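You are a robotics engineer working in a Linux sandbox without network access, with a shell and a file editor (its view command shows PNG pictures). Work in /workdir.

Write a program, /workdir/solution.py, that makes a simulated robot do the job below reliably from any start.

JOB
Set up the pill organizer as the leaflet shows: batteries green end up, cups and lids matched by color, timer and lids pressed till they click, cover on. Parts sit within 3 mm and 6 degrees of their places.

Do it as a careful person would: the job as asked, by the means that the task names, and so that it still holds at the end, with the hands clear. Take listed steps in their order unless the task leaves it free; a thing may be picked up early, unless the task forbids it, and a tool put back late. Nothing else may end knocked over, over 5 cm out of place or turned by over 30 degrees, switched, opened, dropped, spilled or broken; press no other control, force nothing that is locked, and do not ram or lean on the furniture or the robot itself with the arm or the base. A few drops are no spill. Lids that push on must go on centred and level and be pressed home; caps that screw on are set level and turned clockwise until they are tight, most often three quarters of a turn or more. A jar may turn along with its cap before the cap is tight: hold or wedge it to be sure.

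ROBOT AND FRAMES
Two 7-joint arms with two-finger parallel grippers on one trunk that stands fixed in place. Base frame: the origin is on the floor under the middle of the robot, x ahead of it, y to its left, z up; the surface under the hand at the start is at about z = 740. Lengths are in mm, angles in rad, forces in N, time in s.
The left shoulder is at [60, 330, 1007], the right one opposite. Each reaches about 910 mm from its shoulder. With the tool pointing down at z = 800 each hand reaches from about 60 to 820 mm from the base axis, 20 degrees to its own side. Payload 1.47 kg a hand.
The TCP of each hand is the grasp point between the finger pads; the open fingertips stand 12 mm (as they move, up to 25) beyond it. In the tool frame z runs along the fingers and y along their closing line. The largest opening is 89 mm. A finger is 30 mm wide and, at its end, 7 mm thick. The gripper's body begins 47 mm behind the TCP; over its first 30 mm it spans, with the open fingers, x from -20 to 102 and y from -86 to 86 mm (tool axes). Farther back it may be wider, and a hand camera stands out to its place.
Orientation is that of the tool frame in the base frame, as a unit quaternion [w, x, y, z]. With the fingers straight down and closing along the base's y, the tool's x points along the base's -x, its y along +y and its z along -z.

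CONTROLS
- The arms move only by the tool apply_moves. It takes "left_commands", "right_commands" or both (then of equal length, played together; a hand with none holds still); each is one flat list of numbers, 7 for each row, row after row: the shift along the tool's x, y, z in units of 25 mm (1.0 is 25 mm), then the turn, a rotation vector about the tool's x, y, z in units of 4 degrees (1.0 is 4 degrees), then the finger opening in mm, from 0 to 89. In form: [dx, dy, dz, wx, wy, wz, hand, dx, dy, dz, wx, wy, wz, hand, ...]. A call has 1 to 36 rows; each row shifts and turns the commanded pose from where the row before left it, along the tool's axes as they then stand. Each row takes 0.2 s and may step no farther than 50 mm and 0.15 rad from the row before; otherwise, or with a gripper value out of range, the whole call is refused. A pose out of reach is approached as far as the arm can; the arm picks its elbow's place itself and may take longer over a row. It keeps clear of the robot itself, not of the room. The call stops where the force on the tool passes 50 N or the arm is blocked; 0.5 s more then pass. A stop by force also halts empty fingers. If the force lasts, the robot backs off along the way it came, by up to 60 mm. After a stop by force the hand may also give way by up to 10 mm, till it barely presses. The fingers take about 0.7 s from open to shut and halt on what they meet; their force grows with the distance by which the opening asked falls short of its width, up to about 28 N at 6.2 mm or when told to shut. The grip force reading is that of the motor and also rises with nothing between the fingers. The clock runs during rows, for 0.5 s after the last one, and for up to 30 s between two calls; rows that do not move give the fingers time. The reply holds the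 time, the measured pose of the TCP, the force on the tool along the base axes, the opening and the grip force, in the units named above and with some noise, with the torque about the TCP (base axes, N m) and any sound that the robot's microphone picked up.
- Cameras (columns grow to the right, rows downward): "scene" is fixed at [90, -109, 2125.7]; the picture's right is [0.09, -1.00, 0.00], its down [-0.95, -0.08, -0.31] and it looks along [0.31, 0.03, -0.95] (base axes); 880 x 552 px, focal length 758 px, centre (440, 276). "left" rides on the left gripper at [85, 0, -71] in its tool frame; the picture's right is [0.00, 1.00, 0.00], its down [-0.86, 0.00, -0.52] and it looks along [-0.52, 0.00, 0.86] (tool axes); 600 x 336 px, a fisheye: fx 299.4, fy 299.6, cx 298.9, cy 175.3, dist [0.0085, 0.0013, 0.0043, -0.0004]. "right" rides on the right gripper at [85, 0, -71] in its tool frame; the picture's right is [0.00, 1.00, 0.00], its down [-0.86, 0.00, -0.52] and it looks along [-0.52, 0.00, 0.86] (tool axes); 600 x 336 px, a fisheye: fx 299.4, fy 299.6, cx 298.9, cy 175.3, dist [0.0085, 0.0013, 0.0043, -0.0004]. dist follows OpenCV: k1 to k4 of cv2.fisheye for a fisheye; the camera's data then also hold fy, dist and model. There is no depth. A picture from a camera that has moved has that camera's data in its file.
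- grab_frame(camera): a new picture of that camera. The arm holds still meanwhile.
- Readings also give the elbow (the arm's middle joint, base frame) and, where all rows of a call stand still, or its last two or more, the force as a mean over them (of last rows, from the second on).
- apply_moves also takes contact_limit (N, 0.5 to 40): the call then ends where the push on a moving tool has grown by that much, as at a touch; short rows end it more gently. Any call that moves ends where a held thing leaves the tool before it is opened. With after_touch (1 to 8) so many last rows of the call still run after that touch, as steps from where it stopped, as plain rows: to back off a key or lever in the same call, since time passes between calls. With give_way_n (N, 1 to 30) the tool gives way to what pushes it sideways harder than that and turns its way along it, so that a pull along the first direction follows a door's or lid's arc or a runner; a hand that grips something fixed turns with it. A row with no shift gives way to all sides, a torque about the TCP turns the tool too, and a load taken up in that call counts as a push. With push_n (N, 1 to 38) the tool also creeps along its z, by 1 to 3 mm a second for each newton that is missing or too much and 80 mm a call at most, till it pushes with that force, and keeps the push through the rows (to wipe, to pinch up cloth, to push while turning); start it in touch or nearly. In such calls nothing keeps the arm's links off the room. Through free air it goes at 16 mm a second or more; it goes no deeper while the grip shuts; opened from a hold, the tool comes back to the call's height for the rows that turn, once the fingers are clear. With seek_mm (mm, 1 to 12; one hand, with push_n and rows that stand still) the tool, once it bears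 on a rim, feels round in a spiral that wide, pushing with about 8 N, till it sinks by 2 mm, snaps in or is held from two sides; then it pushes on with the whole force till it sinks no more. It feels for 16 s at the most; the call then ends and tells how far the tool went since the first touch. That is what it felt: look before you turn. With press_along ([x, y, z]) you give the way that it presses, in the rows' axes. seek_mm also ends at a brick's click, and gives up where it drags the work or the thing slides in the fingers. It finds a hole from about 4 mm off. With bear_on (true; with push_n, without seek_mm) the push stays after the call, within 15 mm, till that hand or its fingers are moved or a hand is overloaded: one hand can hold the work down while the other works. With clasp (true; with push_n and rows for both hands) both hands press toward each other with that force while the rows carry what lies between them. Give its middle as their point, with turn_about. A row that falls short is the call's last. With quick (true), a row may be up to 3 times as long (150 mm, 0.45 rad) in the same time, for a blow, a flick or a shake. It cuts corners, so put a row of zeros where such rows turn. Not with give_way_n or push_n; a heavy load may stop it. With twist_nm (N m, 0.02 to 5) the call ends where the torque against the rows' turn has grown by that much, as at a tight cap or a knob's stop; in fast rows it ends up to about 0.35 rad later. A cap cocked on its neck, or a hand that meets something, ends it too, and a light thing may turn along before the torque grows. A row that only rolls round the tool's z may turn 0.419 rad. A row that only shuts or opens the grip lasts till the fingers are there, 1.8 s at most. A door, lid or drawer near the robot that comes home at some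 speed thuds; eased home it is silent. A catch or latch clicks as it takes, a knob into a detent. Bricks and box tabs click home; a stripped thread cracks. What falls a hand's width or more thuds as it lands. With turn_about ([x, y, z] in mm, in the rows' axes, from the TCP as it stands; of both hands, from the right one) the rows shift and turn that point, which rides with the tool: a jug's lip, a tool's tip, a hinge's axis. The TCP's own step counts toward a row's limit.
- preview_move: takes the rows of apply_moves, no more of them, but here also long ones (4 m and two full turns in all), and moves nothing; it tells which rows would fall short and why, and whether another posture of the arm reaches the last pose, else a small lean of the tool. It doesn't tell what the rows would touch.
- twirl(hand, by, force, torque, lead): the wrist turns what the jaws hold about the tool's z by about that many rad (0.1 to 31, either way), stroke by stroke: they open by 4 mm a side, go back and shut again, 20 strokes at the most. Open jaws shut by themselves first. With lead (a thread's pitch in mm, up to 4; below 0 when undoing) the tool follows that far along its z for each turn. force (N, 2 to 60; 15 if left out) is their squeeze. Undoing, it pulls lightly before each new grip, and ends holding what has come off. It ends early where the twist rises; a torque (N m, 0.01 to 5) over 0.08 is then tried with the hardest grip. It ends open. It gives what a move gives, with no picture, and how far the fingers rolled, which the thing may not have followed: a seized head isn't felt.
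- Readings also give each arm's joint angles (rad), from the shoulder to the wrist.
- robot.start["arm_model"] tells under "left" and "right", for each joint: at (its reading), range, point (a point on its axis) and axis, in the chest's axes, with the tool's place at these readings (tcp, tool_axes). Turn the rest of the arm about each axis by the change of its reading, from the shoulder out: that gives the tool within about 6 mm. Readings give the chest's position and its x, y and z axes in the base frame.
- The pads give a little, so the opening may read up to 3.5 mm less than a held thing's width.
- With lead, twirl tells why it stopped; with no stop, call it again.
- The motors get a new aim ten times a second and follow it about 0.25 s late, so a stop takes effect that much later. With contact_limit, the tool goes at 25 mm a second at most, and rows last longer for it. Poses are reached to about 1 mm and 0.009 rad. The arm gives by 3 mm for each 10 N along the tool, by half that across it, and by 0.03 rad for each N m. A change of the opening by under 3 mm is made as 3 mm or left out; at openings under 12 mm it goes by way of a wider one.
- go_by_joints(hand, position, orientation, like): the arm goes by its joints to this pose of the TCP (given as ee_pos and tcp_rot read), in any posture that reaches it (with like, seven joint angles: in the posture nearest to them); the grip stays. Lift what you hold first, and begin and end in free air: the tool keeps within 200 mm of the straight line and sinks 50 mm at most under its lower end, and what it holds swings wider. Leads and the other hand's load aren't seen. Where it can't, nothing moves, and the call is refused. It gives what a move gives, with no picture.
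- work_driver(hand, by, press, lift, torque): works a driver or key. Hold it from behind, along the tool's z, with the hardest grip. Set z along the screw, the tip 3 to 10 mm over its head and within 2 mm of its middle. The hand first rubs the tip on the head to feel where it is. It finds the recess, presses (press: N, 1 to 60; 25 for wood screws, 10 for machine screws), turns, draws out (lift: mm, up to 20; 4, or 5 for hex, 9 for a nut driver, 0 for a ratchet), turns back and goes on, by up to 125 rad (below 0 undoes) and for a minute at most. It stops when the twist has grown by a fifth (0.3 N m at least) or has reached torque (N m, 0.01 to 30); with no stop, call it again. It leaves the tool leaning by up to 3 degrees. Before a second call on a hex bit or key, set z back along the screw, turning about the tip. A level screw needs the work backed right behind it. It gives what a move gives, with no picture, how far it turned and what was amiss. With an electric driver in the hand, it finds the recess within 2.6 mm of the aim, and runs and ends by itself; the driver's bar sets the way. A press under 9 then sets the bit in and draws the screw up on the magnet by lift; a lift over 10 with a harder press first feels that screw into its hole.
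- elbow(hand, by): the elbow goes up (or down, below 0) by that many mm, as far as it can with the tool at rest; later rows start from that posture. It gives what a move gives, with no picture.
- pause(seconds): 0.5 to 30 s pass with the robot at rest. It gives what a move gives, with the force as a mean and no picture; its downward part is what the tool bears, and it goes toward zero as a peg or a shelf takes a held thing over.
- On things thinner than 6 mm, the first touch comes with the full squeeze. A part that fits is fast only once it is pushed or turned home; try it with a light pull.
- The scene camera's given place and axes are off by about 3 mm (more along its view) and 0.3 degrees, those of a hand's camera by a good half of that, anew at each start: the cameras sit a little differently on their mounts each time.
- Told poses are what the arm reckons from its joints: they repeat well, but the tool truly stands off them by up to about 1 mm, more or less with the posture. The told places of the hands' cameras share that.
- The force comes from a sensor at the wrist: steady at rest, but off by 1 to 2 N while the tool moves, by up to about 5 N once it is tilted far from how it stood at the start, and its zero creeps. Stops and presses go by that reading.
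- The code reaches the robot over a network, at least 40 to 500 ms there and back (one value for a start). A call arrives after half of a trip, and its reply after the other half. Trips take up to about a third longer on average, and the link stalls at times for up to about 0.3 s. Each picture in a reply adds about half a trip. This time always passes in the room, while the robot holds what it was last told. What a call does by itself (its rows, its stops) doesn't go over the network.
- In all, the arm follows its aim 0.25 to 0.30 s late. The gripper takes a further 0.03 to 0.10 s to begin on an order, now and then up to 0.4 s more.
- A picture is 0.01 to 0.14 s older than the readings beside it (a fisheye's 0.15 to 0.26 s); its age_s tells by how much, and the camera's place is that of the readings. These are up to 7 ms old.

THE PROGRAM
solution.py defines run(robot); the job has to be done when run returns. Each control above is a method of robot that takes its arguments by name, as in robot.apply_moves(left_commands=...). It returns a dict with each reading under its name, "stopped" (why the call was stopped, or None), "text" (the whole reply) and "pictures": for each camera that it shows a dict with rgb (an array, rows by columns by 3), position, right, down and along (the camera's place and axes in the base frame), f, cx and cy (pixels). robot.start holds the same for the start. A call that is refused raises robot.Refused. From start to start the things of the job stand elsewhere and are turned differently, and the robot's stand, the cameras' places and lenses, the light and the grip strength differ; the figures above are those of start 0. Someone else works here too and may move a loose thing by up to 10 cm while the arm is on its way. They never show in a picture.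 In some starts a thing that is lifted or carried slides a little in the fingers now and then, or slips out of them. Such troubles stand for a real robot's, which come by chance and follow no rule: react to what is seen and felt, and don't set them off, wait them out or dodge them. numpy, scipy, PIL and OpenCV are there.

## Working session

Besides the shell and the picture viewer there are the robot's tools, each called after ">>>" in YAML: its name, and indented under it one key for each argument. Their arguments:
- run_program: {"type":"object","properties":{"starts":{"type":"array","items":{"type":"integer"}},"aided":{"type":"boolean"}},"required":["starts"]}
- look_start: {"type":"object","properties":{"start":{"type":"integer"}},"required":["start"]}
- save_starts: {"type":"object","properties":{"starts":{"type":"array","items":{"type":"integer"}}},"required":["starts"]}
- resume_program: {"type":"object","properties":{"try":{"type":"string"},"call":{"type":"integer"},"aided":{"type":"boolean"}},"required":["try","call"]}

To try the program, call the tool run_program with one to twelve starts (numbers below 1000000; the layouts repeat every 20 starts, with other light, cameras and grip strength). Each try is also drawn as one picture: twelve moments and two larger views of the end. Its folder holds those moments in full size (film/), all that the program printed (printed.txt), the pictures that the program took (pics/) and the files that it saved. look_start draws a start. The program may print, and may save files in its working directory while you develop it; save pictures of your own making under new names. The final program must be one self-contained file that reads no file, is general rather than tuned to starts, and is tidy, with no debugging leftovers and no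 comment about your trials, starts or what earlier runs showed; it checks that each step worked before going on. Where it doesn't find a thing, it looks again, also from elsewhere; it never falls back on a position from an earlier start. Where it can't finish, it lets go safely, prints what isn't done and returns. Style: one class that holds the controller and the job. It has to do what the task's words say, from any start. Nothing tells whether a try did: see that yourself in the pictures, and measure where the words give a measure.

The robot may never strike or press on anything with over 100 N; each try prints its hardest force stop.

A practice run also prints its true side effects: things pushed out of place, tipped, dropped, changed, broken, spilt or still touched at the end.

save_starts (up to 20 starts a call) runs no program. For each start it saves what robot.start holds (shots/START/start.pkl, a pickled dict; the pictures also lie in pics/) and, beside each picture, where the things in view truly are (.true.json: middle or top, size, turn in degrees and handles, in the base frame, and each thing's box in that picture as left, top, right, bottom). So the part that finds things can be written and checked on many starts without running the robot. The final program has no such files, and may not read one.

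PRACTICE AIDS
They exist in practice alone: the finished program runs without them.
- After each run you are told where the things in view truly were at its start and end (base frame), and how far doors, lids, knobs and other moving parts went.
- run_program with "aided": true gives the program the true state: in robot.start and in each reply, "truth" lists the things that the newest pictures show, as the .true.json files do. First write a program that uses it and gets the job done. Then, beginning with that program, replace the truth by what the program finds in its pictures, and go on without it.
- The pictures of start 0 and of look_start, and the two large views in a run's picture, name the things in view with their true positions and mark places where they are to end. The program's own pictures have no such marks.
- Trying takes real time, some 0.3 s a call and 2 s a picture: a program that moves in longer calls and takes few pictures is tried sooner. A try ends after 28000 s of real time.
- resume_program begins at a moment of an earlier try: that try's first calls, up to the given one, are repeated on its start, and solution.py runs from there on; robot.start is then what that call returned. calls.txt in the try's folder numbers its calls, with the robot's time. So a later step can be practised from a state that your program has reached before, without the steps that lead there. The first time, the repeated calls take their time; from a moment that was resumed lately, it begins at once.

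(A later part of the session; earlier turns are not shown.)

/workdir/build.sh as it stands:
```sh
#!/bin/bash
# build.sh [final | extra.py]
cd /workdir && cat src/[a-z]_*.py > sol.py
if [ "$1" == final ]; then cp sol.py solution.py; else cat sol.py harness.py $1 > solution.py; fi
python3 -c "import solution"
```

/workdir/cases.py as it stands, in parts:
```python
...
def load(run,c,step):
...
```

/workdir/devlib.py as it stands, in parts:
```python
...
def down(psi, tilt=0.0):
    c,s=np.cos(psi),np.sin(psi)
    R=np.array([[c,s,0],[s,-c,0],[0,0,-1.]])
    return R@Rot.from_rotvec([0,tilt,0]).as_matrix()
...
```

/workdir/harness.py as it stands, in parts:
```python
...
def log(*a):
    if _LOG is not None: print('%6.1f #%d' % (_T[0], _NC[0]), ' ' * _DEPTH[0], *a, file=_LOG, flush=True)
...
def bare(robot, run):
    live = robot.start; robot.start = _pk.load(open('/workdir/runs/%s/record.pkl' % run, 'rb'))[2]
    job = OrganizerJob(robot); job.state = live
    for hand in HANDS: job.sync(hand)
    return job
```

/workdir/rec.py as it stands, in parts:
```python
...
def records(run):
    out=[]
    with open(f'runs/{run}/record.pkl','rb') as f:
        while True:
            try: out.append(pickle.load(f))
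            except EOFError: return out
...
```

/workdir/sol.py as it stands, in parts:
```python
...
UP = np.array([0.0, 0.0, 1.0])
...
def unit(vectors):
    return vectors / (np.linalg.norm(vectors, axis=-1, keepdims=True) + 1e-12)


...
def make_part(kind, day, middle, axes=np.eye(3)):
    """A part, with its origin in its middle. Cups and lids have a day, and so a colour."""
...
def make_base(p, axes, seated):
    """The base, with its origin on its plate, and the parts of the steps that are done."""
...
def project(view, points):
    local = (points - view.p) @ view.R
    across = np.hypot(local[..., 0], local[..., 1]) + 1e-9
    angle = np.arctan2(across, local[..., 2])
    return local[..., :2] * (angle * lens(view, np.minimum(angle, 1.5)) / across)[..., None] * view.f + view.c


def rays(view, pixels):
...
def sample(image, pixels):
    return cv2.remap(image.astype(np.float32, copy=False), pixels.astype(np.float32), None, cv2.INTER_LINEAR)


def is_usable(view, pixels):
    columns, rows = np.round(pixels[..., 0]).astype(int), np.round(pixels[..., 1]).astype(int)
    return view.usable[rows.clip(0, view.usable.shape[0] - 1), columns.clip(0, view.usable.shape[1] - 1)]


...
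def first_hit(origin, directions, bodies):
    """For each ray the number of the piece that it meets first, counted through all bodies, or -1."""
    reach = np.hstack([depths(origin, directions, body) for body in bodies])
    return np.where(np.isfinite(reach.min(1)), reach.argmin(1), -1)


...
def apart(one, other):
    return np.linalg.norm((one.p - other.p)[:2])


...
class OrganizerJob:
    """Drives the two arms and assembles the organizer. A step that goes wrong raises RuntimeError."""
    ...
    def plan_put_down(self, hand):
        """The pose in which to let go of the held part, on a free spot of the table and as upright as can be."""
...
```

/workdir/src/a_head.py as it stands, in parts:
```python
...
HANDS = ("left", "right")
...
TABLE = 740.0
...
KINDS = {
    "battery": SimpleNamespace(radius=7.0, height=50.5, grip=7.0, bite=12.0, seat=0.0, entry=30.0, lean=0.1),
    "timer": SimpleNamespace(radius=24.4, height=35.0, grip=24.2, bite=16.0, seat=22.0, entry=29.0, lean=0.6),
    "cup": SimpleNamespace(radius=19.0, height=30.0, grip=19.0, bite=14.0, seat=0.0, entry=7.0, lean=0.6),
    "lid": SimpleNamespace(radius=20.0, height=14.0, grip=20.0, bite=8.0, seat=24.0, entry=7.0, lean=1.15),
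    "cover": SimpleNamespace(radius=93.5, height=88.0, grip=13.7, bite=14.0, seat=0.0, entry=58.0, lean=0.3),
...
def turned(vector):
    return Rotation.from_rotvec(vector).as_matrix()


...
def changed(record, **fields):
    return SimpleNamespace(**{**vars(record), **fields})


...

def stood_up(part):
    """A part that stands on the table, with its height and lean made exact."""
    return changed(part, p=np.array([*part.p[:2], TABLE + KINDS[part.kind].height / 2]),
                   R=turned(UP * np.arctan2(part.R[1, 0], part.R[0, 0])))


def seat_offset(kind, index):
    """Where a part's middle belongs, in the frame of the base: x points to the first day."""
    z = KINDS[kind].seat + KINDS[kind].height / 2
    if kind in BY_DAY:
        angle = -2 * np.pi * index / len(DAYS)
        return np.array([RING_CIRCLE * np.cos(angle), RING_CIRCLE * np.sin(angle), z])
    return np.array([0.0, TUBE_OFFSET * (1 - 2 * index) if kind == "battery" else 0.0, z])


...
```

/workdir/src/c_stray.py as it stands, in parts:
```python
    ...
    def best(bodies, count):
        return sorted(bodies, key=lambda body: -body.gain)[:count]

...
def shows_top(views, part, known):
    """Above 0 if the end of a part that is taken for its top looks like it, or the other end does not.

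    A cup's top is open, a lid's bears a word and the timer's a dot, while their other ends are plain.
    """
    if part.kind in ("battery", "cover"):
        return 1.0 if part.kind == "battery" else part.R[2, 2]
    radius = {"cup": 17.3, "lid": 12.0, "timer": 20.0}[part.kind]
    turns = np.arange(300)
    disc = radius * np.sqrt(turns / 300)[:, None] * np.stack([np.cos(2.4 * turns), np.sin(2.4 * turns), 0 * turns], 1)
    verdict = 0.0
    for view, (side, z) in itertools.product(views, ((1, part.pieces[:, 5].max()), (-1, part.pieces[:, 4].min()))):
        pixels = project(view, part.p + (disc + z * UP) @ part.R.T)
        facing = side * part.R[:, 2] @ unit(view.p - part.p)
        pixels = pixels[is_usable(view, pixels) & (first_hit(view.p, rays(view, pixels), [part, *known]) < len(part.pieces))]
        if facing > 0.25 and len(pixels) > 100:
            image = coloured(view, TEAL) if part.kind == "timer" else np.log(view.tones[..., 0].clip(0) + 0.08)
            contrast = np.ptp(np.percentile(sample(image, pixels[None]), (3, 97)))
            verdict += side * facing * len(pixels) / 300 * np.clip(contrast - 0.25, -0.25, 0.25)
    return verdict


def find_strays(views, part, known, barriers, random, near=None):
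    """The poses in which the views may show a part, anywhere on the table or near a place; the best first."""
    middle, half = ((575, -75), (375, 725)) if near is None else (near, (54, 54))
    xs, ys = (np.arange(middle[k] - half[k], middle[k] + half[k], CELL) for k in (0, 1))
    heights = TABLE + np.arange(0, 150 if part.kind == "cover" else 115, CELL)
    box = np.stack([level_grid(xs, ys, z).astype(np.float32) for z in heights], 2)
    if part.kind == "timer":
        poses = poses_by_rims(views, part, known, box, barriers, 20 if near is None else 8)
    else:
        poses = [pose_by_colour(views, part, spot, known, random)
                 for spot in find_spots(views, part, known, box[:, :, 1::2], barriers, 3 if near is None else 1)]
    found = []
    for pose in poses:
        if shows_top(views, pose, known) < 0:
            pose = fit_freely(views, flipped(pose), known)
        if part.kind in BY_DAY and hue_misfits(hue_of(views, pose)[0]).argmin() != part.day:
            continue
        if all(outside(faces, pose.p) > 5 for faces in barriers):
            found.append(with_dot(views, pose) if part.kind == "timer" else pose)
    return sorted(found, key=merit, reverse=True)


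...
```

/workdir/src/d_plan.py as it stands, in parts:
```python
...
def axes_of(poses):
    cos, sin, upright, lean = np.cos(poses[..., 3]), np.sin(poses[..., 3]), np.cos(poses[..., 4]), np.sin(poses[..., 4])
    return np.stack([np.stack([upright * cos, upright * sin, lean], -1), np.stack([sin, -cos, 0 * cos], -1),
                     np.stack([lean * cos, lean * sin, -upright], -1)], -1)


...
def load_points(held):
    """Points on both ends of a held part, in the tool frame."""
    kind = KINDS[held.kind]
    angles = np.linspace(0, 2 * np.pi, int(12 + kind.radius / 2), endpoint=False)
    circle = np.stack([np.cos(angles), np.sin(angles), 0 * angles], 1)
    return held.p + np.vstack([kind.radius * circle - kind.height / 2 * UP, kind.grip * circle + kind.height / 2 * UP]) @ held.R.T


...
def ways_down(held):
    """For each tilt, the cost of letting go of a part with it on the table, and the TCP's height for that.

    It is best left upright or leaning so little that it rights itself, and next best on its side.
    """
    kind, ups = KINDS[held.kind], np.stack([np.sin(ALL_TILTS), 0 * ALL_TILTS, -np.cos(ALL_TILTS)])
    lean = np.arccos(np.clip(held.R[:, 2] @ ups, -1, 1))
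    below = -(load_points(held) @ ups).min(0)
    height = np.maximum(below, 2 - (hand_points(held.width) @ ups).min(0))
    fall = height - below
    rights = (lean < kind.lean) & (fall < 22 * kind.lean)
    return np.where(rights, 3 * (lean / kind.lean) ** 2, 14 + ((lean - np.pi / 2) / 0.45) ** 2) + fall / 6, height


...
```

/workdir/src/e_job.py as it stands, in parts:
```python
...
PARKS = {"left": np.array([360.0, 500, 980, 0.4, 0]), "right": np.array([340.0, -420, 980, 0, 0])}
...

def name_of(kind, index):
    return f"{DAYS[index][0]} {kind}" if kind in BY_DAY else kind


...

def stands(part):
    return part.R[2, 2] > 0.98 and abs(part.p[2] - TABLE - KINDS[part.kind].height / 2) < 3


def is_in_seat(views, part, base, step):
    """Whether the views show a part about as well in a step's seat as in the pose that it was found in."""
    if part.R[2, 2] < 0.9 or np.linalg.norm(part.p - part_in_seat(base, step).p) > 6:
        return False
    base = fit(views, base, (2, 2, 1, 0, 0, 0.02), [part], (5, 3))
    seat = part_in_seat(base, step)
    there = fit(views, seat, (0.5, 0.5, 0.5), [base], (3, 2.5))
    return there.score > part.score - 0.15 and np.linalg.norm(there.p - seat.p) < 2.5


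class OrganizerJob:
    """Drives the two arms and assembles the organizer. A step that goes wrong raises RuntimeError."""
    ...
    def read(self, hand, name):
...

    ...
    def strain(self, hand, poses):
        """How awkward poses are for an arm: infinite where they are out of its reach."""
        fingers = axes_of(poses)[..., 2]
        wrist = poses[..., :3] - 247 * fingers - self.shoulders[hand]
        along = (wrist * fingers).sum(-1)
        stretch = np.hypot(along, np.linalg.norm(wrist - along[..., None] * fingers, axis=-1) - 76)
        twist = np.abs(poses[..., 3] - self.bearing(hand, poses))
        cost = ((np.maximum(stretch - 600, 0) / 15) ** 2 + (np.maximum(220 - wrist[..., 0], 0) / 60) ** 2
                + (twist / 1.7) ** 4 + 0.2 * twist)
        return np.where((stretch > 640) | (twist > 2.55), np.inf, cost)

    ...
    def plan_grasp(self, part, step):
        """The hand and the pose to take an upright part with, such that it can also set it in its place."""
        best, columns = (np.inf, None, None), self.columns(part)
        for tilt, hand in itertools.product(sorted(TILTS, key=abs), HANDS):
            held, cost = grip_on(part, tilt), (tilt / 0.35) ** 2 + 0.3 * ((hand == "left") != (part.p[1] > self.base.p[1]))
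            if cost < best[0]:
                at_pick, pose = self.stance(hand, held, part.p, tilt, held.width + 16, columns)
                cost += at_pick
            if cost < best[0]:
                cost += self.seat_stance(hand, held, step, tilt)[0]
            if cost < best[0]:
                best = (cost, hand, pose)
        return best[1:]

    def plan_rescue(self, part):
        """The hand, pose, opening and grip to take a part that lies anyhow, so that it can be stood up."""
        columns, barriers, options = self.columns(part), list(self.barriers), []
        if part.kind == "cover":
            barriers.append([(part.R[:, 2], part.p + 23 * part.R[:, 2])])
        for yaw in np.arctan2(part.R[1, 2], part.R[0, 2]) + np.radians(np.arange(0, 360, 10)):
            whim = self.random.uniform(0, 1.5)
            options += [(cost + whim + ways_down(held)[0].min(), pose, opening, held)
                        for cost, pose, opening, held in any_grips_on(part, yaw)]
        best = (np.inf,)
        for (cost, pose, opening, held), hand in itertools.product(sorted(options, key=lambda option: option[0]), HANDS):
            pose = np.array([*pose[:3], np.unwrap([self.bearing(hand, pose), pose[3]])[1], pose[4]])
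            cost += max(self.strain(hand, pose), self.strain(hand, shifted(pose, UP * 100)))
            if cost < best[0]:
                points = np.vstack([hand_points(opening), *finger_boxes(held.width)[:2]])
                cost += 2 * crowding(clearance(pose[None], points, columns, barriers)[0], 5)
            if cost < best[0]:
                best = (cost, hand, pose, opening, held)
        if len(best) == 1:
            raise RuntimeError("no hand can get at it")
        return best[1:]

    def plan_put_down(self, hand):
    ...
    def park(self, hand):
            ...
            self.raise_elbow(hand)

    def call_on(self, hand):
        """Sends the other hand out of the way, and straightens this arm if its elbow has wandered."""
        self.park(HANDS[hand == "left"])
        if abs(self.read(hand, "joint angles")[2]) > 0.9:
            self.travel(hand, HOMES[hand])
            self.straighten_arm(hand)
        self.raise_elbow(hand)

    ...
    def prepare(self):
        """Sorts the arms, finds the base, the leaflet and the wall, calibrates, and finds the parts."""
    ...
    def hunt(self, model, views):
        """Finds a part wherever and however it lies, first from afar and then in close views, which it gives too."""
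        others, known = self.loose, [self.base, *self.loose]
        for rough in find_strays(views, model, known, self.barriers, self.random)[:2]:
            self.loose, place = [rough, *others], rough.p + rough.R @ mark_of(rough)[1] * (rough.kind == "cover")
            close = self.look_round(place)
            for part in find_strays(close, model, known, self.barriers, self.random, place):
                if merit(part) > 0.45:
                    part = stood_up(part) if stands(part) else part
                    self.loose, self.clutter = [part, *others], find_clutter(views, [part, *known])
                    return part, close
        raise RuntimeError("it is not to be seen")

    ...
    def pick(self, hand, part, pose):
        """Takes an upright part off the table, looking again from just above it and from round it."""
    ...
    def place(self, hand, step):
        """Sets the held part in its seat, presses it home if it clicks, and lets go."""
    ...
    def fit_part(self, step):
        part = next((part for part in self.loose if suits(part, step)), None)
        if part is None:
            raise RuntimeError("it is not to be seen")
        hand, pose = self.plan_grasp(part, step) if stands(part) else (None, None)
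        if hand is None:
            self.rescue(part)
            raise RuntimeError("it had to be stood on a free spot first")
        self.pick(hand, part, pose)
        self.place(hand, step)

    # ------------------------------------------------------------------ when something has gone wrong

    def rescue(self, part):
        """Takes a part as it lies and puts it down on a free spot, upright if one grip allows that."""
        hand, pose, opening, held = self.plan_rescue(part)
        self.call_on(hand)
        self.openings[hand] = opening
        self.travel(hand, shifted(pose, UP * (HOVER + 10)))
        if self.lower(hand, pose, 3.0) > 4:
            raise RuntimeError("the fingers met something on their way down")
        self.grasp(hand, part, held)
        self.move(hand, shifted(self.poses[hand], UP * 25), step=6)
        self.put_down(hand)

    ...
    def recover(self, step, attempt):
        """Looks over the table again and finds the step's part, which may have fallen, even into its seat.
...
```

```bash
cd /workdir && cat > t24.py <<'E'
from dv import *
cs=pickle.load(open('/tmp/tops.pkl','rb'))
def ends(views,part):
    radius = {"cup": 16.5, "lid": 10.5, "timer": 20.0}[part.kind]
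    turns = np.arange(300)
    disc = radius * np.sqrt(turns / 300)[:, None] * np.stack([np.cos(2.4 * turns), np.sin(2.4 * turns), 0 * turns], 1)
    out=[]; ex=2.5*(part.kind=='lid')
    for view, (side, z) in itertools.product(views, ((1, part.pieces[0, 5]+ex), (-1, part.pieces[0, 4]-ex))):
        pixels = project(view, part.p + (disc + z * UP) @ part.R.T)
        facing = side * part.R[:, 2] @ unit(view.p - part.p)
        pixels = pixels[is_usable(view, pixels)]
        if facing > 0.25 and len(pixels) > 100:
            t=sample(cv2.GaussianBlur(view.tones,(0,0),0.7),pixels[None])[0]
            A=np.c_[np.ones(len(pixels)),pixels-pixels.mean(0)]
            r=t-A@np.linalg.lstsq(A,t,rcond=None)[0]
            out.append('%s%.1f:%.2f/%.2f'%('T' if side>0 else 'B',facing,np.ptp(np.percentile(r[:,0],(3,97)))/(t[:,0].mean()+.08),np.ptp(np.percentile(r[:,1],(3,97)))/(t[:,0].mean()+.08)))
    return ' '.join(out)
for run,call,vs,part in cs:
    print(run[4:],call,part.kind,part.day,'z%.0f'%part.p[2],part.R[:,2],ends(vs,part))
E
python3 t24.py | grep -v 'start4 [34][2468][578]\|start5 [23]\|start8 2\|start10 3'
```

```text
start1 77 cup 0 z755 [ 0.   -0.01  1.  ] T0.8:0.94/1.79 T1.0:0.87/0.87 T0.8:0.77/1.60 T0.8:0.67/1.49
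start1 118 cup 0 z755 [0.01 0.01 1.  ] T0.8:0.66/1.68 T1.0:0.85/0.45 T0.8:0.66/1.47 T0.8:0.85/1.64
start1 177 cup 6 z772 [ 0.76  0.64 -0.01] T0.5:0.49/0.39
start1 221 cup 6 z755 [0.01 0.01 1.  ] T0.8:0.97/0.38 T1.0:0.73/0.33 T0.8:1.11/0.81 T0.8:1.08/0.41
start1 279 lid 6 z743 [0. 0. 1.] T0.8:0.03/0.02 T1.0:0.02/0.02 T0.8:0.15/0.06 T0.8:0.05/0.02
start1 318 lid 6 z747 [ 0.16 -0.22 -0.96] B0.6:0.02/0.01 B1.0:0.01/0.01 B0.7:0.04/0.02 B0.9:0.08/0.03
start1 360 lid 6 z747 [-0.01 -0.    1.  ] T0.8:0.88/0.29 T1.0:0.73/0.09 T0.8:0.91/0.64 T0.8:0.88/0.43
start10 83 cup 6 z776 [0.51 0.78 0.37] T0.4:0.29/0.23 T0.7:0.89/0.55 T0.9:1.16/0.70
start10 126 cup 6 z754 [ 0.   -0.06  1.  ] T0.8:1.50/0.67 T1.0:0.43/0.44 T0.9:0.48/0.34 T0.7:0.97/0.44
start10 183 cup 5 z772 [0.14 0.23 0.96] T0.6:1.91/0.46 T0.8:0.96/0.93 T1.0:0.53/0.24 T0.9:1.91/0.25
start10 223 cup 5 z755 [0. 0. 1.] T0.8:0.91/0.78 T1.0:0.94/0.13 T0.8:1.13/0.81 T0.8:1.08/0.87
start10 280 lid 5 z742 [-0.02 -0.    1.  ] T0.8:0.07/0.05 T1.0:0.04/0.02 T0.8:0.05/0.02 T0.8:0.08/0.06
start10 436 lid 5 z742 [-0.02 -0.    1.  ] T0.8:0.06/0.04 T1.0:0.02/0.01 T0.8:0.06/0.05 T0.8:0.09/0.05
start12 76 cup 2 z755 [-0.01 -0.01  1.  ] T0.8:0.95/0.17 T1.0:0.69/0.13 T0.8:0.95/0.25 T0.8:0.97/0.16
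start12 149 lid 1 z747 [0. 0. 1.] T0.8:0.71/0.69 T1.0:0.21/0.23 T0.9:0.43/0.46 T0.8:0.58/0.63
start12 213 lid 2 z748 [ 0.05 -0.07 -1.  ] B0.7:0.02/0.02 B1.0:0.02/0.01 B0.9:0.07/0.07 B0.8:0.03/0.02
start12 257 lid 2 z746 [-0.01 -0.03  1.  ] T0.8:0.81/0.09 T1.0:0.82/0.15 T0.9:1.01/0.14 T0.8:0.88/0.06
start3 281 timer 0 z753 [ 0.04  0.09 -1.  ] B0.8:0.84/0.06 B1.0:0.56/0.04 B0.7:0.53/0.04 B0.7:0.65/0.03
start3 324 timer 0 z765 [-0.61  0.79 -0.02] B0.5:0.63/0.23 B0.5:0.64/0.22 T0.3:0.43/0.02
start3 366 timer 0 z753 [ 0.04  0.11 -0.99] B0.8:1.68/0.14 B1.0:0.74/0.04 B0.8:0.76/0.07 B0.7:0.38/0.04
start3 375 timer 0 z753 [ 0.05  0.09 -0.99] B0.9:1.20/0.08 B1.0:0.70/0.03 B0.8:0.56/0.06 B0.7:0.34/0.03
start3 417 timer 0 z764 [-0.27  0.96  0.01] B0.5:0.66/0.23 B0.5:0.67/0.23 T0.3:0.47/0.03
start4 72 cup 4 z755 [0. 0. 1.] T0.8:0.79/0.39 T1.0:1.04/0.15 T0.8:0.81/0.28 T0.8:0.84/0.44
start4 151 lid 3 z774 [-0.59 -0.8   0.1 ] T0.3:1.27/0.37 T0.5:0.25/0.44 B0.3:1.05/0.48
start4 161 lid 3 z774 [-0.61 -0.77 -0.16] B0.3:0.61/0.22 B0.4:0.61/0.47
start4 202 lid 3 z760 [-0.53  0.85 -0.  ] B0.6:0.04/0.11 T0.6:1.18/0.40
start4 243 lid 3 z747 [0.   0.01 1.  ] T0.8:0.93/0.51 T0.8:1.13/0.41 T1.0:0.63/0.35 T0.8:0.81/0.49
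start4 305 lid 4 z751 [-0.06  0.43  0.9 ] T0.4:0.28/0.10 T0.9:0.03/0.02 T0.8:0.07/0.03 T1.0:0.37/0.12
start5 80 cup 1 z755 [0.   0.01 1.  ] T0.8:0.94/0.95 T1.0:0.69/0.47 T0.8:0.89/0.75 T0.8:1.03/0.63
start5 139 cup 0 z755 [0.   0.02 1.  ] T0.8:0.72/1.89 T1.0:0.90/0.50 T0.8:0.62/1.72 T0.8:0.97/1.88
start5 197 lid 0 z743 [-0.01 -0.01  1.  ] T0.8:0.04/0.06 T1.0:0.02/0.02 T0.8:0.03/0.05 T0.8:0.05/0.06
start8 119 lid 5 z742 [-0.02 -0.01  1.  ] T0.8:0.06/0.03 T1.0:0.05/0.02 T0.8:0.14/0.09 T0.8:0.07/0.04
start8 159 lid 5 z742 [-0.01 -0.01  1.  ] T0.8:0.03/0.02 T1.0:0.04/0.02 T0.8:0.04/0.03 T0.8:0.07/0.04
```

```bash
cd /workdir && python3 - <<'E'
import re
p='src/c_stray.py'; s=open(p).read()
a=s.index('    radius = {"cup": 17.3'); b=s.index('def find_strays')
s=s[:a]+'''    radius, beyond, tone = {"cup": (16.5, 0, [1, 0, 0]), "lid": (10.5, 2.5, [1, 0, 0]),
                            "timer": (20.0, 0, [0, 1.5, 0])}[part.kind]
    turns = np.arange(300)
    disc = radius * np.sqrt(turns / 300)[:, None] * np.stack([np.cos(2.4 * turns), np.sin(2.4 * turns), 0 * turns], 1)
    verdict = 0.0
    for view, (side, z) in itertools.product(views, zip((-1, 1), part.pieces[0, 4:6])):
        pixels = project(view, part.p + (disc + (z + side * beyond) * UP) @ part.R.T)
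        facing = side * part.R[:, 2] @ unit(view.p - part.p)
        pixels = pixels[is_usable(view, pixels) & (first_hit(view.p, rays(view, pixels), [part, *known]) < len(part.pieces))]
        if facing > 0.25 and len(pixels) > 100:
            shades = sample(cv2.GaussianBlur(view.tones, (0, 0), 0.7), pixels[None])[0]
            ramp = np.column_stack([np.ones(len(pixels)), pixels])
            detail = (shades - ramp @ np.linalg.lstsq(ramp, shades, rcond=None)[0]) @ tone
            contrast = np.ptp(np.percentile(detail, (3, 97))) / (shades[:, 0].mean() + 0.08)
            verdict += side * facing * len(pixels) / 300 * np.clip(contrast - 0.22, -0.2, 0.2)
    return verdict


'''+s[b:]
open(p,'w').write(s)

p='src/a_head.py'; s=open(p).read()
a=s.index('def stood_up'); b=s.index('def seat_offset')
s=s[:a]+'''def stands(part):
    return part.R[2, 2] > 0.98 and abs(part.p[2] - TABLE - KINDS[part.kind].height / 2) < 3


def settled(part):
    """The part, with its height and lean made exact if it rests on the table with either of its ends."""
    middle = TABLE + KINDS[part.kind].height / 2
    if not stands(part) and (part.R[2, 2] > -0.98 or not -6 < part.p[2] - middle < 3):
        return part
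    way = np.sign(part.R[2, 2])
    return changed(part, p=np.array([*part.p[:2], middle]),
                   R=turned(UP * np.arctan2(part.R[1, 0], part.R[0, 0])) * [1, way, way])


'''+s[b:]
open(p,'w').write(s)

p='src/e_job.py'; s=open(p).read()
a=s.index('def stands'); b=s.index('def is_in_seat')
s=s[:a]+s[b:]
s=s.replace('''                    part = stood_up(part) if stands(part) else part
''','''                    part = settled(part)
''')
s=s.replace('''def name_of(kind, index):''','''def other_than(hand):
    return HANDS[hand == "left"]


def name_of(kind, index):''')
s=s.replace('self.park(HANDS[hand == "left"])','self.park(other_than(hand))')
s=s.replace('''        """How awkward poses are for an arm: infinite where they are out of its reach."""''','''        """How awkward poses are for an arm: infinite where they are out of its reach or near the parked hand."""''')
s=s.replace('''        return np.where((stretch > 640) | (twist > 2.55), np.inf, cost)''','''        room = np.min([np.linalg.norm((poses[..., :3] - back * fingers - PARKS[other_than(hand)][:3])[..., :2], axis=-1)
                       for back in (0, 250)], 0)
        return np.where((stretch > 640) | (twist > 2.55) | (room < 200), np.inf, cost)''')
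s=s.replace('''        if len(best) == 1:
            raise RuntimeError("no hand can get at it")
        return best[1:]
''','''        return best[1:]
''')
s=s.replace('''        """The hand, pose, opening and grip to take a part that lies anyhow, so that it can be stood up."""''','''        """The hand, pose, opening and grip to take a part that lies anyhow, so that it can be stood up; or nothing."""''')
s=s.replace('''        if hand is None:
            self.rescue(part)
            raise RuntimeError("it had to be stood on a free spot first")
        self.pick(hand, part, pose)
        self.place(hand, step)
''','''        if hand is not None:
            self.pick(hand, part, pose)
            return self.place(hand, step)
        for nearby in sorted(self.loose, key=lambda other: apart(other, part)):
            plan = apart(nearby, part) < 90 and self.plan_rescue(nearby)
            if plan:
                self.rescue(nearby, *plan)
                raise RuntimeError(f"the {name_of(nearby.kind, nearby.day)} had to be put on a free spot first")
        raise RuntimeError("no hand can get at it")
''')
s=s.replace('''    def rescue(self, part):
        """Takes a part as it lies and puts it down on a free spot, upright if one grip allows that."""
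        hand, pose, opening, held = self.plan_rescue(part)
''','''    def rescue(self, part, hand, pose, opening, held):
        """Takes a part as it lies and puts it down on a free spot, upright if one grip allows that."""
''')
open(p,'w').write(s)
E
cat > x_res.py <<'E'
def DEV(robot):
    job = bare(robot, RUN); job.seated = list(SEATED); job.prepare()
    for step in TODO:
        for attempt in range(6):
            try:
                if attempt or step == TODO[0]: job.recover(step, attempt)
                if step not in job.seated: job.fit_part(step)
                print(step, 'done after', attempt); break
            except (RuntimeError, robot.Refused) as trouble: log('TROUBLE', trouble); print(trouble)
        else:
            print(step, 'FAILED'); break
RUN='017_start5'; SEATED=[('cup',1),('cup',0)]; TODO=[('lid',0)]
E
./build.sh x_res.py; grep -n '#16[5-9] \|#17[0-2] ' runs/017_start5/log.txt | cut -c1-150 | head -30; cat > t25.py <<'E'
from dv import *
cs=pickle.load(open('/tmp/tops.pkl','rb'))
print([(run[9:],call,part.kind[0],round(shows_top(vs,part,[]),2)) for run,call,vs,part in cs])
E
python3 t25.py | sed 's/np.float64//g'
```

```text
357: 412.0 #165   . apply r 22  [497.9, -180.0, 837.2] w 39.5 F [-0.4, 0.2, 0.0] j [-0.6  0.1  0.8  2.6 -1.   0.   0.9] 
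358: 413.2 #166   . apply r 1  [497.9, -180.1, 837.2] w 64.4 F [-0.4, 0.1, 0.2] j [-0.6  0.1  0.8  2.6 -1.   0.   0.9] 
359: 413.2 #166   DROP ('lid', 0) [ 499.74 -179.59  837.05    0.27    0.5 ]
360: 413.2 #166  !  fit_part RuntimeError('it slipped out of the fingers')
361: 413.2 #166  TROUBLE it slipped out of the fingers
362: 413.2 #166  > recover ((lid, 0), 0)
363: 413.2 #166   > clear_hands ()
364: 414.6 #167    . apply l 3  [360.9, 500.5, 978.5] w 45.1 F [-0.4, -0.2, 0.1] j [-0.2 -0.4 -0.3  2.4 -0.1  1.2 -0. ] 
365: 417.1 #168    . apply r 5  [497.5, -179.5, 891.0] w 64.4 F [-0.4, -0.1, 0.1] j [-0.1 -0.1  0.4  2.6  0.1  0.1 -0. ] 
366: 417.1 #168   > survey (0)
367: 420.9 #169    . apply r 15  [339.3, -419.8, 979.0] w 64.4 F [-0.7, 0.2, 0.0] j [-0.3 -0.6  0.   2.6  0.   1.2 -0.3] 
368: 424.5 #170    . apply l 14  [420.0, 230.1, 999.6] w 45.1 F [-0.4, 0.2, -0.2] j [ 0.1 -0.3  0.1  2.3  0.   1.2  0.2] 
369: 426.5 #171    . apply l 5  [399.2, 159.7, 999.9] w 2.4 F [-0.3, 0.1, 0.2] j [ 0.2 -0.4  0.3  2.4  0.1  1.1  0.4] 
370: 426.5 #172    pic 58 left
[('1', 77, 'c', (0.66)), ('1', 118, 'c', (0.66)), ('1', 177, 'c', (0.09)), ('1', 221, 'c', (0.66)), ('1', 279, 'l', (-0.54)), ('1', 318, 'l', (0.56)), ('1', 360, 'l', (0.66)), ('10', 83, 'c', (0.33)), ('10', 126, 'c', (0.69)), ('10', 183, 'c', (0.66)), ('10', 223, 'c', (0.66)), ('10', 280, 'l', (-0.54)), ('10', 319, 'l', (-0.56)), ('10', 358, 'l', (-0.56)), ('10', 397, 'l', (-0.56)), ('10', 436, 'l', (-0.56)), ('12', 76, 'c', (0.66)), ('12', 149, 'l', (0.49)), ('12', 213, 'l', (0.63)), ('12', 257, 'l', (0.68)), ('3', 281, 't', (0.5)), ('3', 324, 't', (-0.17)), ('3', 366, 't', (0.38)), ('3', 375, 't', (0.48)), ('3', 417, 't', (-0.19)), ('4', 72, 'c', (0.66)), ('4', 151, 'l', (0.0)), ('4', 161, 'l', (-0.14)), ('4', 202, 'l',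 (0.24)), ('4', 243, 'l', (0.66)), ('4', 305, 'l', (-0.12)), ('4', 345, 'l', (-0.63)), ('4', 387, 'l', (-0.63)), ('4', 428, 'l', (-0.64)), ('4', 468, 'l', (-0.61)), ('5', 80, 'c', (0.66)), ('5', 139, 'c', (0.66)), ('5', 197, 'l', (-0.62)), ('5', 236, 'l', (-0.61)), ('5', 275, 'l', (-0.61)), ('5', 316, 'l', (-0.6)), ('5', 355, 'l', (-0.6)), ('8', 119, 'l', (-0.47)), ('8', 159, 'l', (-0.58)), ('8', 200, 'l', (-0.58)), ('8', 236, 'l', (-0.61)), ('8', 276, 'l', (-0.59))]
```

>>> resume_program:
  try: "017_start5"
  call: 169

```text
start 5: the program ran to its end; ended at 1366 s after 293 calls; force stops 0; side effects: none; picture: runs/018_start5/film.png
truly, at the start (base frame, mm): pill organizer base middle [588.0, -158.0, 762.0], turned -96.0 degrees; day cup middle [272.0, -2.0, 755.0], turned 111.0 degrees; day cup middle [486.0, 175.0, 755.0], turned 101.0 degrees; day cup middle [461.0, 36.0, 755.0], turned 104.0 degrees; day cup middle [536.0, 103.0, 755.0], turned -107.0 degrees; day cup middle [366.0, -79.0, 755.0], turned 146.0 degrees; day cup middle [525.0, 3.0, 755.0], turned -178.0 degrees; day cup middle [663.0, 26.0, 755.0], turned -98.0 degrees; timer battery middle [788.0, 116.0, 765.0], turned 128.0 degrees; timer battery middle [678.0, 150.0, 765.0], turned -14.0 degrees; dust cover middle [611.0, -475.0, 784.0], turned -88.0 degrees; day lid middle [320.0, -614.0, 747.0], turned 138.0 degrees; day lid middle [653.0, -328.0, 747.0], turned -71.0 degrees; day lid middle [362.0, -414.0, 747.0], turned 25.0 degrees; day lid middle [432.0, -516.0, 747.0], turned -61.0 degrees; day lid middle [464.0, -336.0, 747.0], turned -118.0 degrees
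truly, at the end (base frame, mm): pill organizer base middle [588.0, -158.0, 762.0], turned -96.0 degrees; day cup middle [522.0, -150.0, 769.0], turned 110.0 degrees; day cup middle [552.0, -102.0, 769.0], turned 88.0 degrees; day cup middle [463.0, 34.0, 755.0], turned 103.0 degrees; day cup middle [536.0, 103.0, 755.0], turned -107.0 degrees; day cup middle [366.0, -79.0, 755.0], turned 146.0 degrees; day cup middle [520.0, 16.0, 755.0], turned 171.0 degrees; day cup middle [663.0, 26.0, 755.0], turned -98.0 degrees; timer battery middle [788.0, 116.0, 765.0], turned 128.0 degrees; timer battery middle [678.0, 150.0, 765.0], turned -14.0 degrees; dust cover middle [611.0, -475.0, 784.0], turned -88.0 degrees; day lid middle [430.0, -214.0, 747.0], turned 158.0 degrees; day lid middle [653.0, -328.0, 747.0], turned -71.0 degrees; day lid middle [362.0, -414.0, 747.0], turned 25.0 degrees; day lid middle [432.0, -516.0, 747.0], turned -61.0 degrees; day lid middle [464.0, -336.0, 747.0], turned -118.0 degrees
the red lid had to be put on a free spot first
the red lid had to be put on a free spot first
the red lid had to be put on a free spot first
the red lid had to be put on a free spot first
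the red lid had to be put on a free spot first
the red lid had to be put on a free spot first
('lid', 0) FAILED
sim 1366 s real 1202 s pics 86
```

```bash
cd /workdir && python3 summ.py 018_start5 | cut -c1-520; grep -n 'plan_rescue' runs/018_start5/log.txt | cut -c1-200
```

```text
== 018_start5

#38 R lid0 | lid0[ 451.42 -205.35 747.19] l173.1 s0.95/272 axis [ 0.09 0.08 -0.99] top 0.83 | lid0[ 950.54 -276.86 791.09] l152.4 s0.39/90 axis [ 0.02 0.46 -0.89] top 0.00 | lid0[ 449.88 -206.76 746.26] l178.9 s0.85/198 axis [ 0.02 0.01 -1. ] top 0.60
#69 lid0 plan_rescue (left, [ 452.5 -213.95 767.06 -1.22 0.09], 49.00, lid0[-9.38 0. 19 plan_put_down [ 424.78 -234.09 776.5 -0.82 1.22] !!'the red lid had to be put on a free spot first')
#78 R lid0 | lid0[ 446.12 -262.27 747.01] l175.1 s0.87/332 axis [ 0.06 0.06 -1. ] top 0.93 | lid0[ 446.04 -262.69 746.51] l175.0 s0.87/329 axis [ 0.05 0.07 -1. ] top 0.86 | lid0[ 444.91 -263.02 746.49] l178.4 s0.86/199 axis [ 0.03 0. -1. ] top 0.61
#110 lid0 plan_rescue (right, [ 452.45 -264.35 767.06 -0.17 0.09], 49.00, lid0[-9.38 -0. 1 plan_put_down [ 411.55 -242.32 776.5 0.97 1.22] !!'the red lid had to be put on a free spot first')
#118 R lid0 | lid0[ 437.92 -196.26 747.19] l172.6 s0.95/288 axis [ 0.07 0.11 -0.99] top 0.85 | lid0[ 448.31 -257.86 827.11] l84.3 s0.17/178 axis [-0.5 -0.86 0.1 ] top 0.26 | lid0[ 436.15 -197.33 746.42] l178.2 s0.84/198 axis [ 0.03 0.01 -1. ] top 0.61
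#155 lid0 plan_rescue (right, [ 443.69 -196. 767.06 0.17 0.09], 49.00, lid0[-9.38 0. 1 plan_put_down [ 411.55 -242.32 776.5 0.97 1.22] !!'the red lid had to be put on a free spot first')
#163 R lid0 | lid0[ 433.57 -216.26 747.55] l173.8 s0.95/243 axis [ 0.09 0.06 -0.99] top 0.67 | lid0[ 433.56 -216.25 747.48] l173.4 s0.95/246 axis [ 0.09 0.07 -0.99] top 0.66 | lid0[ 432.08 -217.35 746.39] l178.4 s0.87/198 axis [ 0.03 0. -1. ] top 0.62
#198 lid0 plan_rescue (left, [ 437. -223.22 767.06 -0.87 0.09], 49.00, lid0[-9.38 -0. 19 plan_put_down [ 419.46 -230.07 776.5 -1.53 1.22] !!'the red lid had to be put on a free spot first')
#208 R lid0 | lid0[ 423.65 -286.06 746.61] l175.2 s0.86/325 axis [ 0.04 0.07 -1. ] top 0.72 | lid0[ 422.32 -286.09 746.17] l179.0 s0.86/198 axis [ 0.02 0.01 -1. ] top 0.61
#240 lid0 plan_rescue (right, [ 429.86 -287.42 767.06 -0.17 0.09], 49.00, lid0[-9.38 -0. 1 plan_put_down [ 411.07 -256.98 776.5 0.93 1.22] !!'the red lid had to be put on a free spot first')
#248 R lid0 | lid0[ 432.89 -228.72 747.1 ] l172.9 s0.93/267 axis [ 0.08 0.1 -0.99] top 0.70 | lid0[ 431. -229.73 746.27] l179.2 s0.86/198 axis [ 0.01 0.01 -1. ] top 0.62
#285 lid0 plan_rescue (right, [ 437.63 -225.91 767.06 0.52 0.09], 49.00, lid0[-9.38 -0. 1 plan_put_down [ 411.55 -242.32 776.5 0.97 1.22] !!'the red lid had to be put on a free spot first')
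127: 615.6 #69   > plan_rescue (lid0[ 449.88 -206.76  747.  ] l180.0 s0.85/198)
128: 615.6 #69   < plan_rescue (left, [ 452.5  -213.95  767.06   -1.22    0.09], 49.00, lid0[-9.38  0.   19.32] l5.0 s0.85/198)
211: 747.6 #110   > plan_rescue (lid0[ 444.91 -263.02  747.  ] l180.0 s0.86/199)
212: 747.6 #110   < plan_rescue (right, [ 452.45 -264.35  767.06   -0.17    0.09], 49.00, lid0[-9.38 -0.   19.32] l5.0 s0.86/199)
301: 902.7 #155   > plan_rescue (lid0[ 436.15 -197.33  747.  ] l180.0 s0.84/198)
302: 902.7 #155   < plan_rescue (right, [ 443.69 -196.    767.06    0.17    0.09], 49.00, lid0[-9.38  0.   19.32] l5.0 s0.84/198)
387:1043.9 #198   > plan_rescue (lid0[ 432.08 -217.35  747.  ] l180.0 s0.87/198)
388:1043.9 #198   < plan_rescue (left, [ 437.   -223.22  767.06   -0.87    0.09], 49.00, lid0[-9.38 -0.   19.32] l5.0 s0.87/198)
471:1181.0 #240   > plan_rescue (lid0[ 422.32 -286.09  747.  ] l180.0 s0.86/198)
472:1181.0 #240   < plan_rescue (right, [ 429.86 -287.42  767.06   -0.17    0.09], 49.00, lid0[-9.38 -0.   19.32] l5.0 s0.86/198)
560:1322.5 #285   > plan_rescue (lid0[ 431.   -229.73  747.  ] l180.0 s0.86/198)
561:1322.5 #285   < plan_rescue (right, [ 437.63 -225.91  767.06    0.52    0.09], 49.00, lid0[-9.38 -0.   19.32] l5.0 s0.86/198)
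```

```bash
cd /workdir && python3 - <<'E'
p='src/d_plan.py'; s=open(p).read()
s=s.replace('''    It is best left upright or leaning so little that it rights itself, and next best on its side.
''','''    It is best left upright or leaning so little that it rights itself, and next best on its side.
    Leaning farther than that, it may end upside down.
''')
s=s.replace('''    return np.where(rights, 3 * (lean / kind.lean) ** 2, 14 + ((lean - np.pi / 2) / 0.45) ** 2) + fall / 6, height''',
'''    sideways = 14 + ((lean - np.pi / 2) / 0.45) ** 2 + 12 * (lean > np.radians(93))
    return np.where(rights, 3 * (lean / kind.lean) ** 2, sideways) + fall / 6, height''')
open(p,'w').write(s)
E
./build.sh x_res.py; cat > t26.py <<'E'
from rec import *
class Rb:
    start=records('017_start5')[0][2]
job=OrganizerJob(Rb); job.base=make_base(np.array([588,-158,754.]),np.eye(3),[]); job.barriers=[]
for kind in ('lid','cup','timer','battery'):
  for xy in ((450,-206),(700,60),(350,200),(760,-200),(380,-480)):
    part=make_part(kind,0,(*xy,TABLE+KINDS[kind].height/2),turned([np.pi,0,0])); job.loose=[part]; t=time.time()
    plan=job.plan_rescue(part)
    if not plan: print(kind,xy,None); continue
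    hand,pose,op,held=plan; c,h=ways_down(held); job.held[hand]=held; job.poses[hand]=pose; job.loose=[]; pd=job.plan_put_down(hand)
    ax=axes_of(pd); print(kind,xy,hand,pose,np.degrees(pose[4]).round(),held.p,'->',pd,np.degrees(pd[4]).round(),'lean',np.degrees(np.arccos((ax@held.R)[2,2])).round(),'fall',round(pd[2]+(load_points(held)@ax[2]).min()-TABLE,1),'%.1fs'%(time.time()-t))
E
python3 t26.py
```

```text
lid (450, -206) right [ 451.85 -204.45  768.34    0.7    -0.44] -25.0 [ 6.83 -0.   20.36] -> [ 394.55 -218.6   766.07    1.06    1.13] 65.0 lean 90.0 fall 3.7 7.8s
lid (700, 60) left [698.45  58.15 768.34  -2.27  -0.44] -25.0 [ 6.83  0.   20.36] -> [670.11  92.73 766.07  -0.37   1.13] 65.0 lean 90.0 fall 3.7 5.0s
lid (350, 200) left [351.21 197.91 768.34  -1.05  -0.44] -25.0 [ 6.83  0.   20.36] -> [365.62 209.17 766.07  -1.12   1.13] 65.0 lean 90.0 fall 3.7 6.0s
lid (760, -200) right [ 758.45 -198.15  768.34    2.27   -0.44] -25.0 [ 6.83 -0.   20.36] -> [ 685.44 -298.53  766.07    0.41    1.13] 65.0 lean 90.0 fall 3.7 4.0s
lid (380, -480) right [ 382.42 -480.    768.34    0.     -0.44] -25.0 [ 6.83  0.   20.36] -> [ 380.3  -450.99  766.07   -1.1     1.13] 65.0 lean 90.0 fall 3.7 3.9s
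cup (450, -206) left [ 439.31 -197.03  769.58   -0.7     0.96] 55.0 [-3.94  0.   19.8 ] -> [408.1  -64.25 772.96  -1.36  -0.61] -35.0 lean 90.0 fall 0.0 4.5s
cup (700, 60) right [689.31  51.03 769.58   0.7    0.96] 55.0 [-3.94  0.   19.8 ] -> [508.2   24.47 772.96   1.69  -0.61] -35.0 lean 90.0 fall 0.0 4.4s
cup (350, 200) right [345.23 186.88 769.58   1.22   0.96] 55.0 [-3.94 -0.   19.8 ] -> [374.57 144.43 772.96  -0.04  -0.61] -35.0 lean 90.0 fall 0.0 4.5s
cup (760, -200) right [ 746.25 -202.42  774.58    0.17    0.96] 55.0 [-8.03  0.   22.67] -> [ 651.55 -353.46  772.96   -1.23   -0.61] -35.0 lean 90.0 fall 0.0 4.7s
cup (380, -480) right [ 386.75 -488.04  772.96   -0.87   -0.44] -25.0 [-1.93 -0.   20.72] -> [ 367.11 -453.86  769.29   -1.12    1.13] 65.0 lean 90.0 fall 0.0 4.4s
timer (450, -206) left [ 450.   -201.04  775.08   -1.57    0.96] 55.0 [-11.56   0.    14.14] -> [405.36 -82.58 769.36  -1.55  -0.61] -35.0 lean 90.0 fall 0.0 4.9s
timer (700, 60) right [695.34  58.31 768.08   0.35   0.96] 55.0 [-5.82  0.   10.13] -> [536.99  35.14 769.36   1.86  -0.61] -35.0 lean 90.0 fall 0.0 4.7s
timer (350, 200) left [354.82 200.85 771.23   0.17  -0.61] -35.0 [ 3.86  0.   14.05] -> [354.19 202.44 769.3   -1.13   0.96] 55.0 lean 90.0 fall -0.0 4.5s
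timer (760, -200) right [ 755.12 -199.14  775.08   -0.17    0.96] 55.0 [-11.56  -0.    14.14] -> [ 638.26 -365.52  769.36   -1.08   -0.61] -35.0 lean 90.0 fall 0.0 4.6s
timer (380, -480) right [ 381.27 -481.52  771.05   -0.87   -0.44] -25.0 [ 3.93 -0.   13.12] -> [ 356.49 -456.91  766.38   -1.31    1.13] 65.0 lean 90.0 fall 0.0 4.6s
battery (450, -206) right [ 453.28 -187.41  793.11    1.4    -0.44] -25.0 [-5.33 -0.   33.23] -> [ 404.4  -178.09  766.13    0.98    1.13] 65.0 lean 90.0 fall 0.4 6.5s
battery (700, 60) left [677.66  63.94 777.44  -0.17   0.96] 55.0 [ 3.03 -0.   25.57] -> [593.81  78.42 771.02   0.76  -0.61] -35.0 lean 90.0 fall 1.3 6.2s
battery (350, 200) left [362.13 185.54 793.11  -0.87  -0.44] -25.0 [-5.33 -0.   33.23] -> [363.74 200.48 766.13  -1.15   1.13] 65.0 lean 90.0 fall 0.4 5.9s
battery (760, -200) right [ 737.66 -203.94  777.44    0.17    0.96] 55.0 [ 3.03 -0.   25.57] -> [ 580.5  -341.19  771.02   -0.53   -0.61] -35.0 lean 90.0 fall 1.3 5.9s
battery (380, -480) right [ 398.87 -480.    793.11    0.     -0.44] -25.0 [-5.33  0.   33.23] -> [ 378.29 -459.72  766.13   -1.14    1.13] 65.0 lean 90.0 fall 0.4 7.7s
```

>>> resume_program:
  try: "017_start5"
  call: 169

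```text
start 5: the program ran to its end; ended at 1037 s after 195 calls; force stops 0; side effects: none; picture: runs/019_start5/film.png
truly, at the start (base frame, mm): pill organizer base middle [588.0, -158.0, 762.0], turned -96.0 degrees; day cup middle [272.0, -2.0, 755.0], turned 111.0 degrees; day cup middle [486.0, 175.0, 755.0], turned 101.0 degrees; day cup middle [461.0, 36.0, 755.0], turned 104.0 degrees; day cup middle [536.0, 103.0, 755.0], turned -107.0 degrees; day cup middle [366.0, -79.0, 755.0], turned 146.0 degrees; day cup middle [525.0, 3.0, 755.0], turned -178.0 degrees; day cup middle [663.0, 26.0, 755.0], turned -98.0 degrees; timer battery middle [788.0, 116.0, 765.0], turned 128.0 degrees; timer battery middle [678.0, 150.0, 765.0], turned -14.0 degrees; dust cover middle [611.0, -475.0, 784.0], turned -88.0 degrees; day lid middle [320.0, -614.0, 747.0], turned 138.0 degrees; day lid middle [653.0, -328.0, 747.0], turned -71.0 degrees; day lid middle [362.0, -414.0, 747.0], turned 25.0 degrees; day lid middle [432.0, -516.0, 747.0], turned -61.0 degrees; day lid middle [464.0, -336.0, 747.0], turned -118.0 degrees
truly, at the end (base frame, mm): pill organizer base middle [588.0, -158.0, 762.0], turned -96.0 degrees; day cup middle [523.0, -151.0, 769.0], turned 111.0 degrees; day cup middle [552.0, -102.0, 769.0], turned 88.0 degrees; day cup middle [461.0, 36.0, 755.0], turned 104.0 degrees; day cup middle [536.0, 103.0, 755.0], turned -107.0 degrees; day cup middle [366.0, -79.0, 755.0], turned 146.0 degrees; day cup middle [520.0, 16.0, 755.0], turned 171.0 degrees; day cup middle [663.0, 26.0, 755.0], turned -98.0 degrees; timer battery middle [788.0, 116.0, 765.0], turned 128.0 degrees; dust cover middle [611.0, -475.0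, 784.0], turned -88.0 degrees; day lid middle [523.0, -151.0, 785.0], turned 176.0 degrees; day lid middle [653.0, -328.0, 747.0], turned -71.0 degrees; day lid middle [362.0, -414.0, 747.0], turned 25.0 degrees; day lid middle [432.0, -516.0, 747.0], turned -61.0 degrees; day lid middle [464.0, -336.0, 747.0], turned -118.0 degrees; day lid middle [313.0, -214.0, 747.0], turned -38.0 degrees
the red lid had to be put on a free spot first
the right hand fell short of its aim
the red lid had to be put on a free spot first
('lid', 0) done after 3
sim 1036 s real 873 s pics 63
```

```bash
cd /workdir && python3 summ.py 019_start5 | cut -c1-520
```

```text
== 019_start5

#38 R lid0 | lid0[ 450.33 -205.62 746.99] l174.1 s0.97/269 axis [ 0.08 0.07 -0.99] top 0.87 | lid0[ 462.02 -250.06 813.22] l82.7 s0.27/224 axis [-0.93 -0.33 0.13] top 0.05 | lid0[ 450.11 -206.6 746.14] l179.2 s0.87/198 axis [ 0.01 0.01 -1. ] top 0.60
#69 lid0 plan_rescue (right, [ 452.2 -207.81 768.34 -0.52 -0.44], 49.00, lid0[ 6.83 -0. 2 plan_put_down [ 395.26 -203.98 766.07 1.1 1.13] !!'the red lid had to be put on a free spot first')
#77 R lid0 | lid0[ 405.72 -183.94 759.5 ] l90.7 s0.97/352 axis [ 0.47 0.88 -0.01] top 0.43 | lid0[ 412.1 -229.62 823.94] l84.8 s0.20/191 axis [-0.8 -0.6 0.09] top 0.16 !!'the right hand fell short of its aim')
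#102 R lid0 | lid0[ 405.36 -183.78 760.19] l90.2 s0.98/339 axis [ 0.49 0.87 -0. ] top 0.44 | lid0[ 440.77 -259.9 830.79] l99.9 s0.18/209 axis [-0.98 -0.11 -0.17] top 0.02 | lid0[ 405.16 -184.9 759.46] l90.7 s0.93/229 axis [ 0.47 0.89 -0.01] top 0.22
#136 lid0 plan_rescue (left, [ 412.44 -171.04 770.31 -2.05 0.96], 49.00, lid0[ 0.09 -0. 19 plan_put_down [451.75 -56.19 770.08 -1.3 -0.35] !!'the red lid had to be put on a free spot first')
#145 R lid0 | lid0[450.22 -54.74 748.15] l4.2 s0.95/285 axis [-0.07 -0. 1. ] top 0.73 | lid0[449.93 -55.87 747.23] l0.2 s0.90/216 axis [-0. -0. 1.] top 0.60
#177 lid0 l t5 h-2.2,0.0,22.8/.78 h-2.2,0.1,22.7/.79 y-76 L4(0.6,-0.5,1.7) L20(1.0,-0.4,0.5)* I.80/0.6
```

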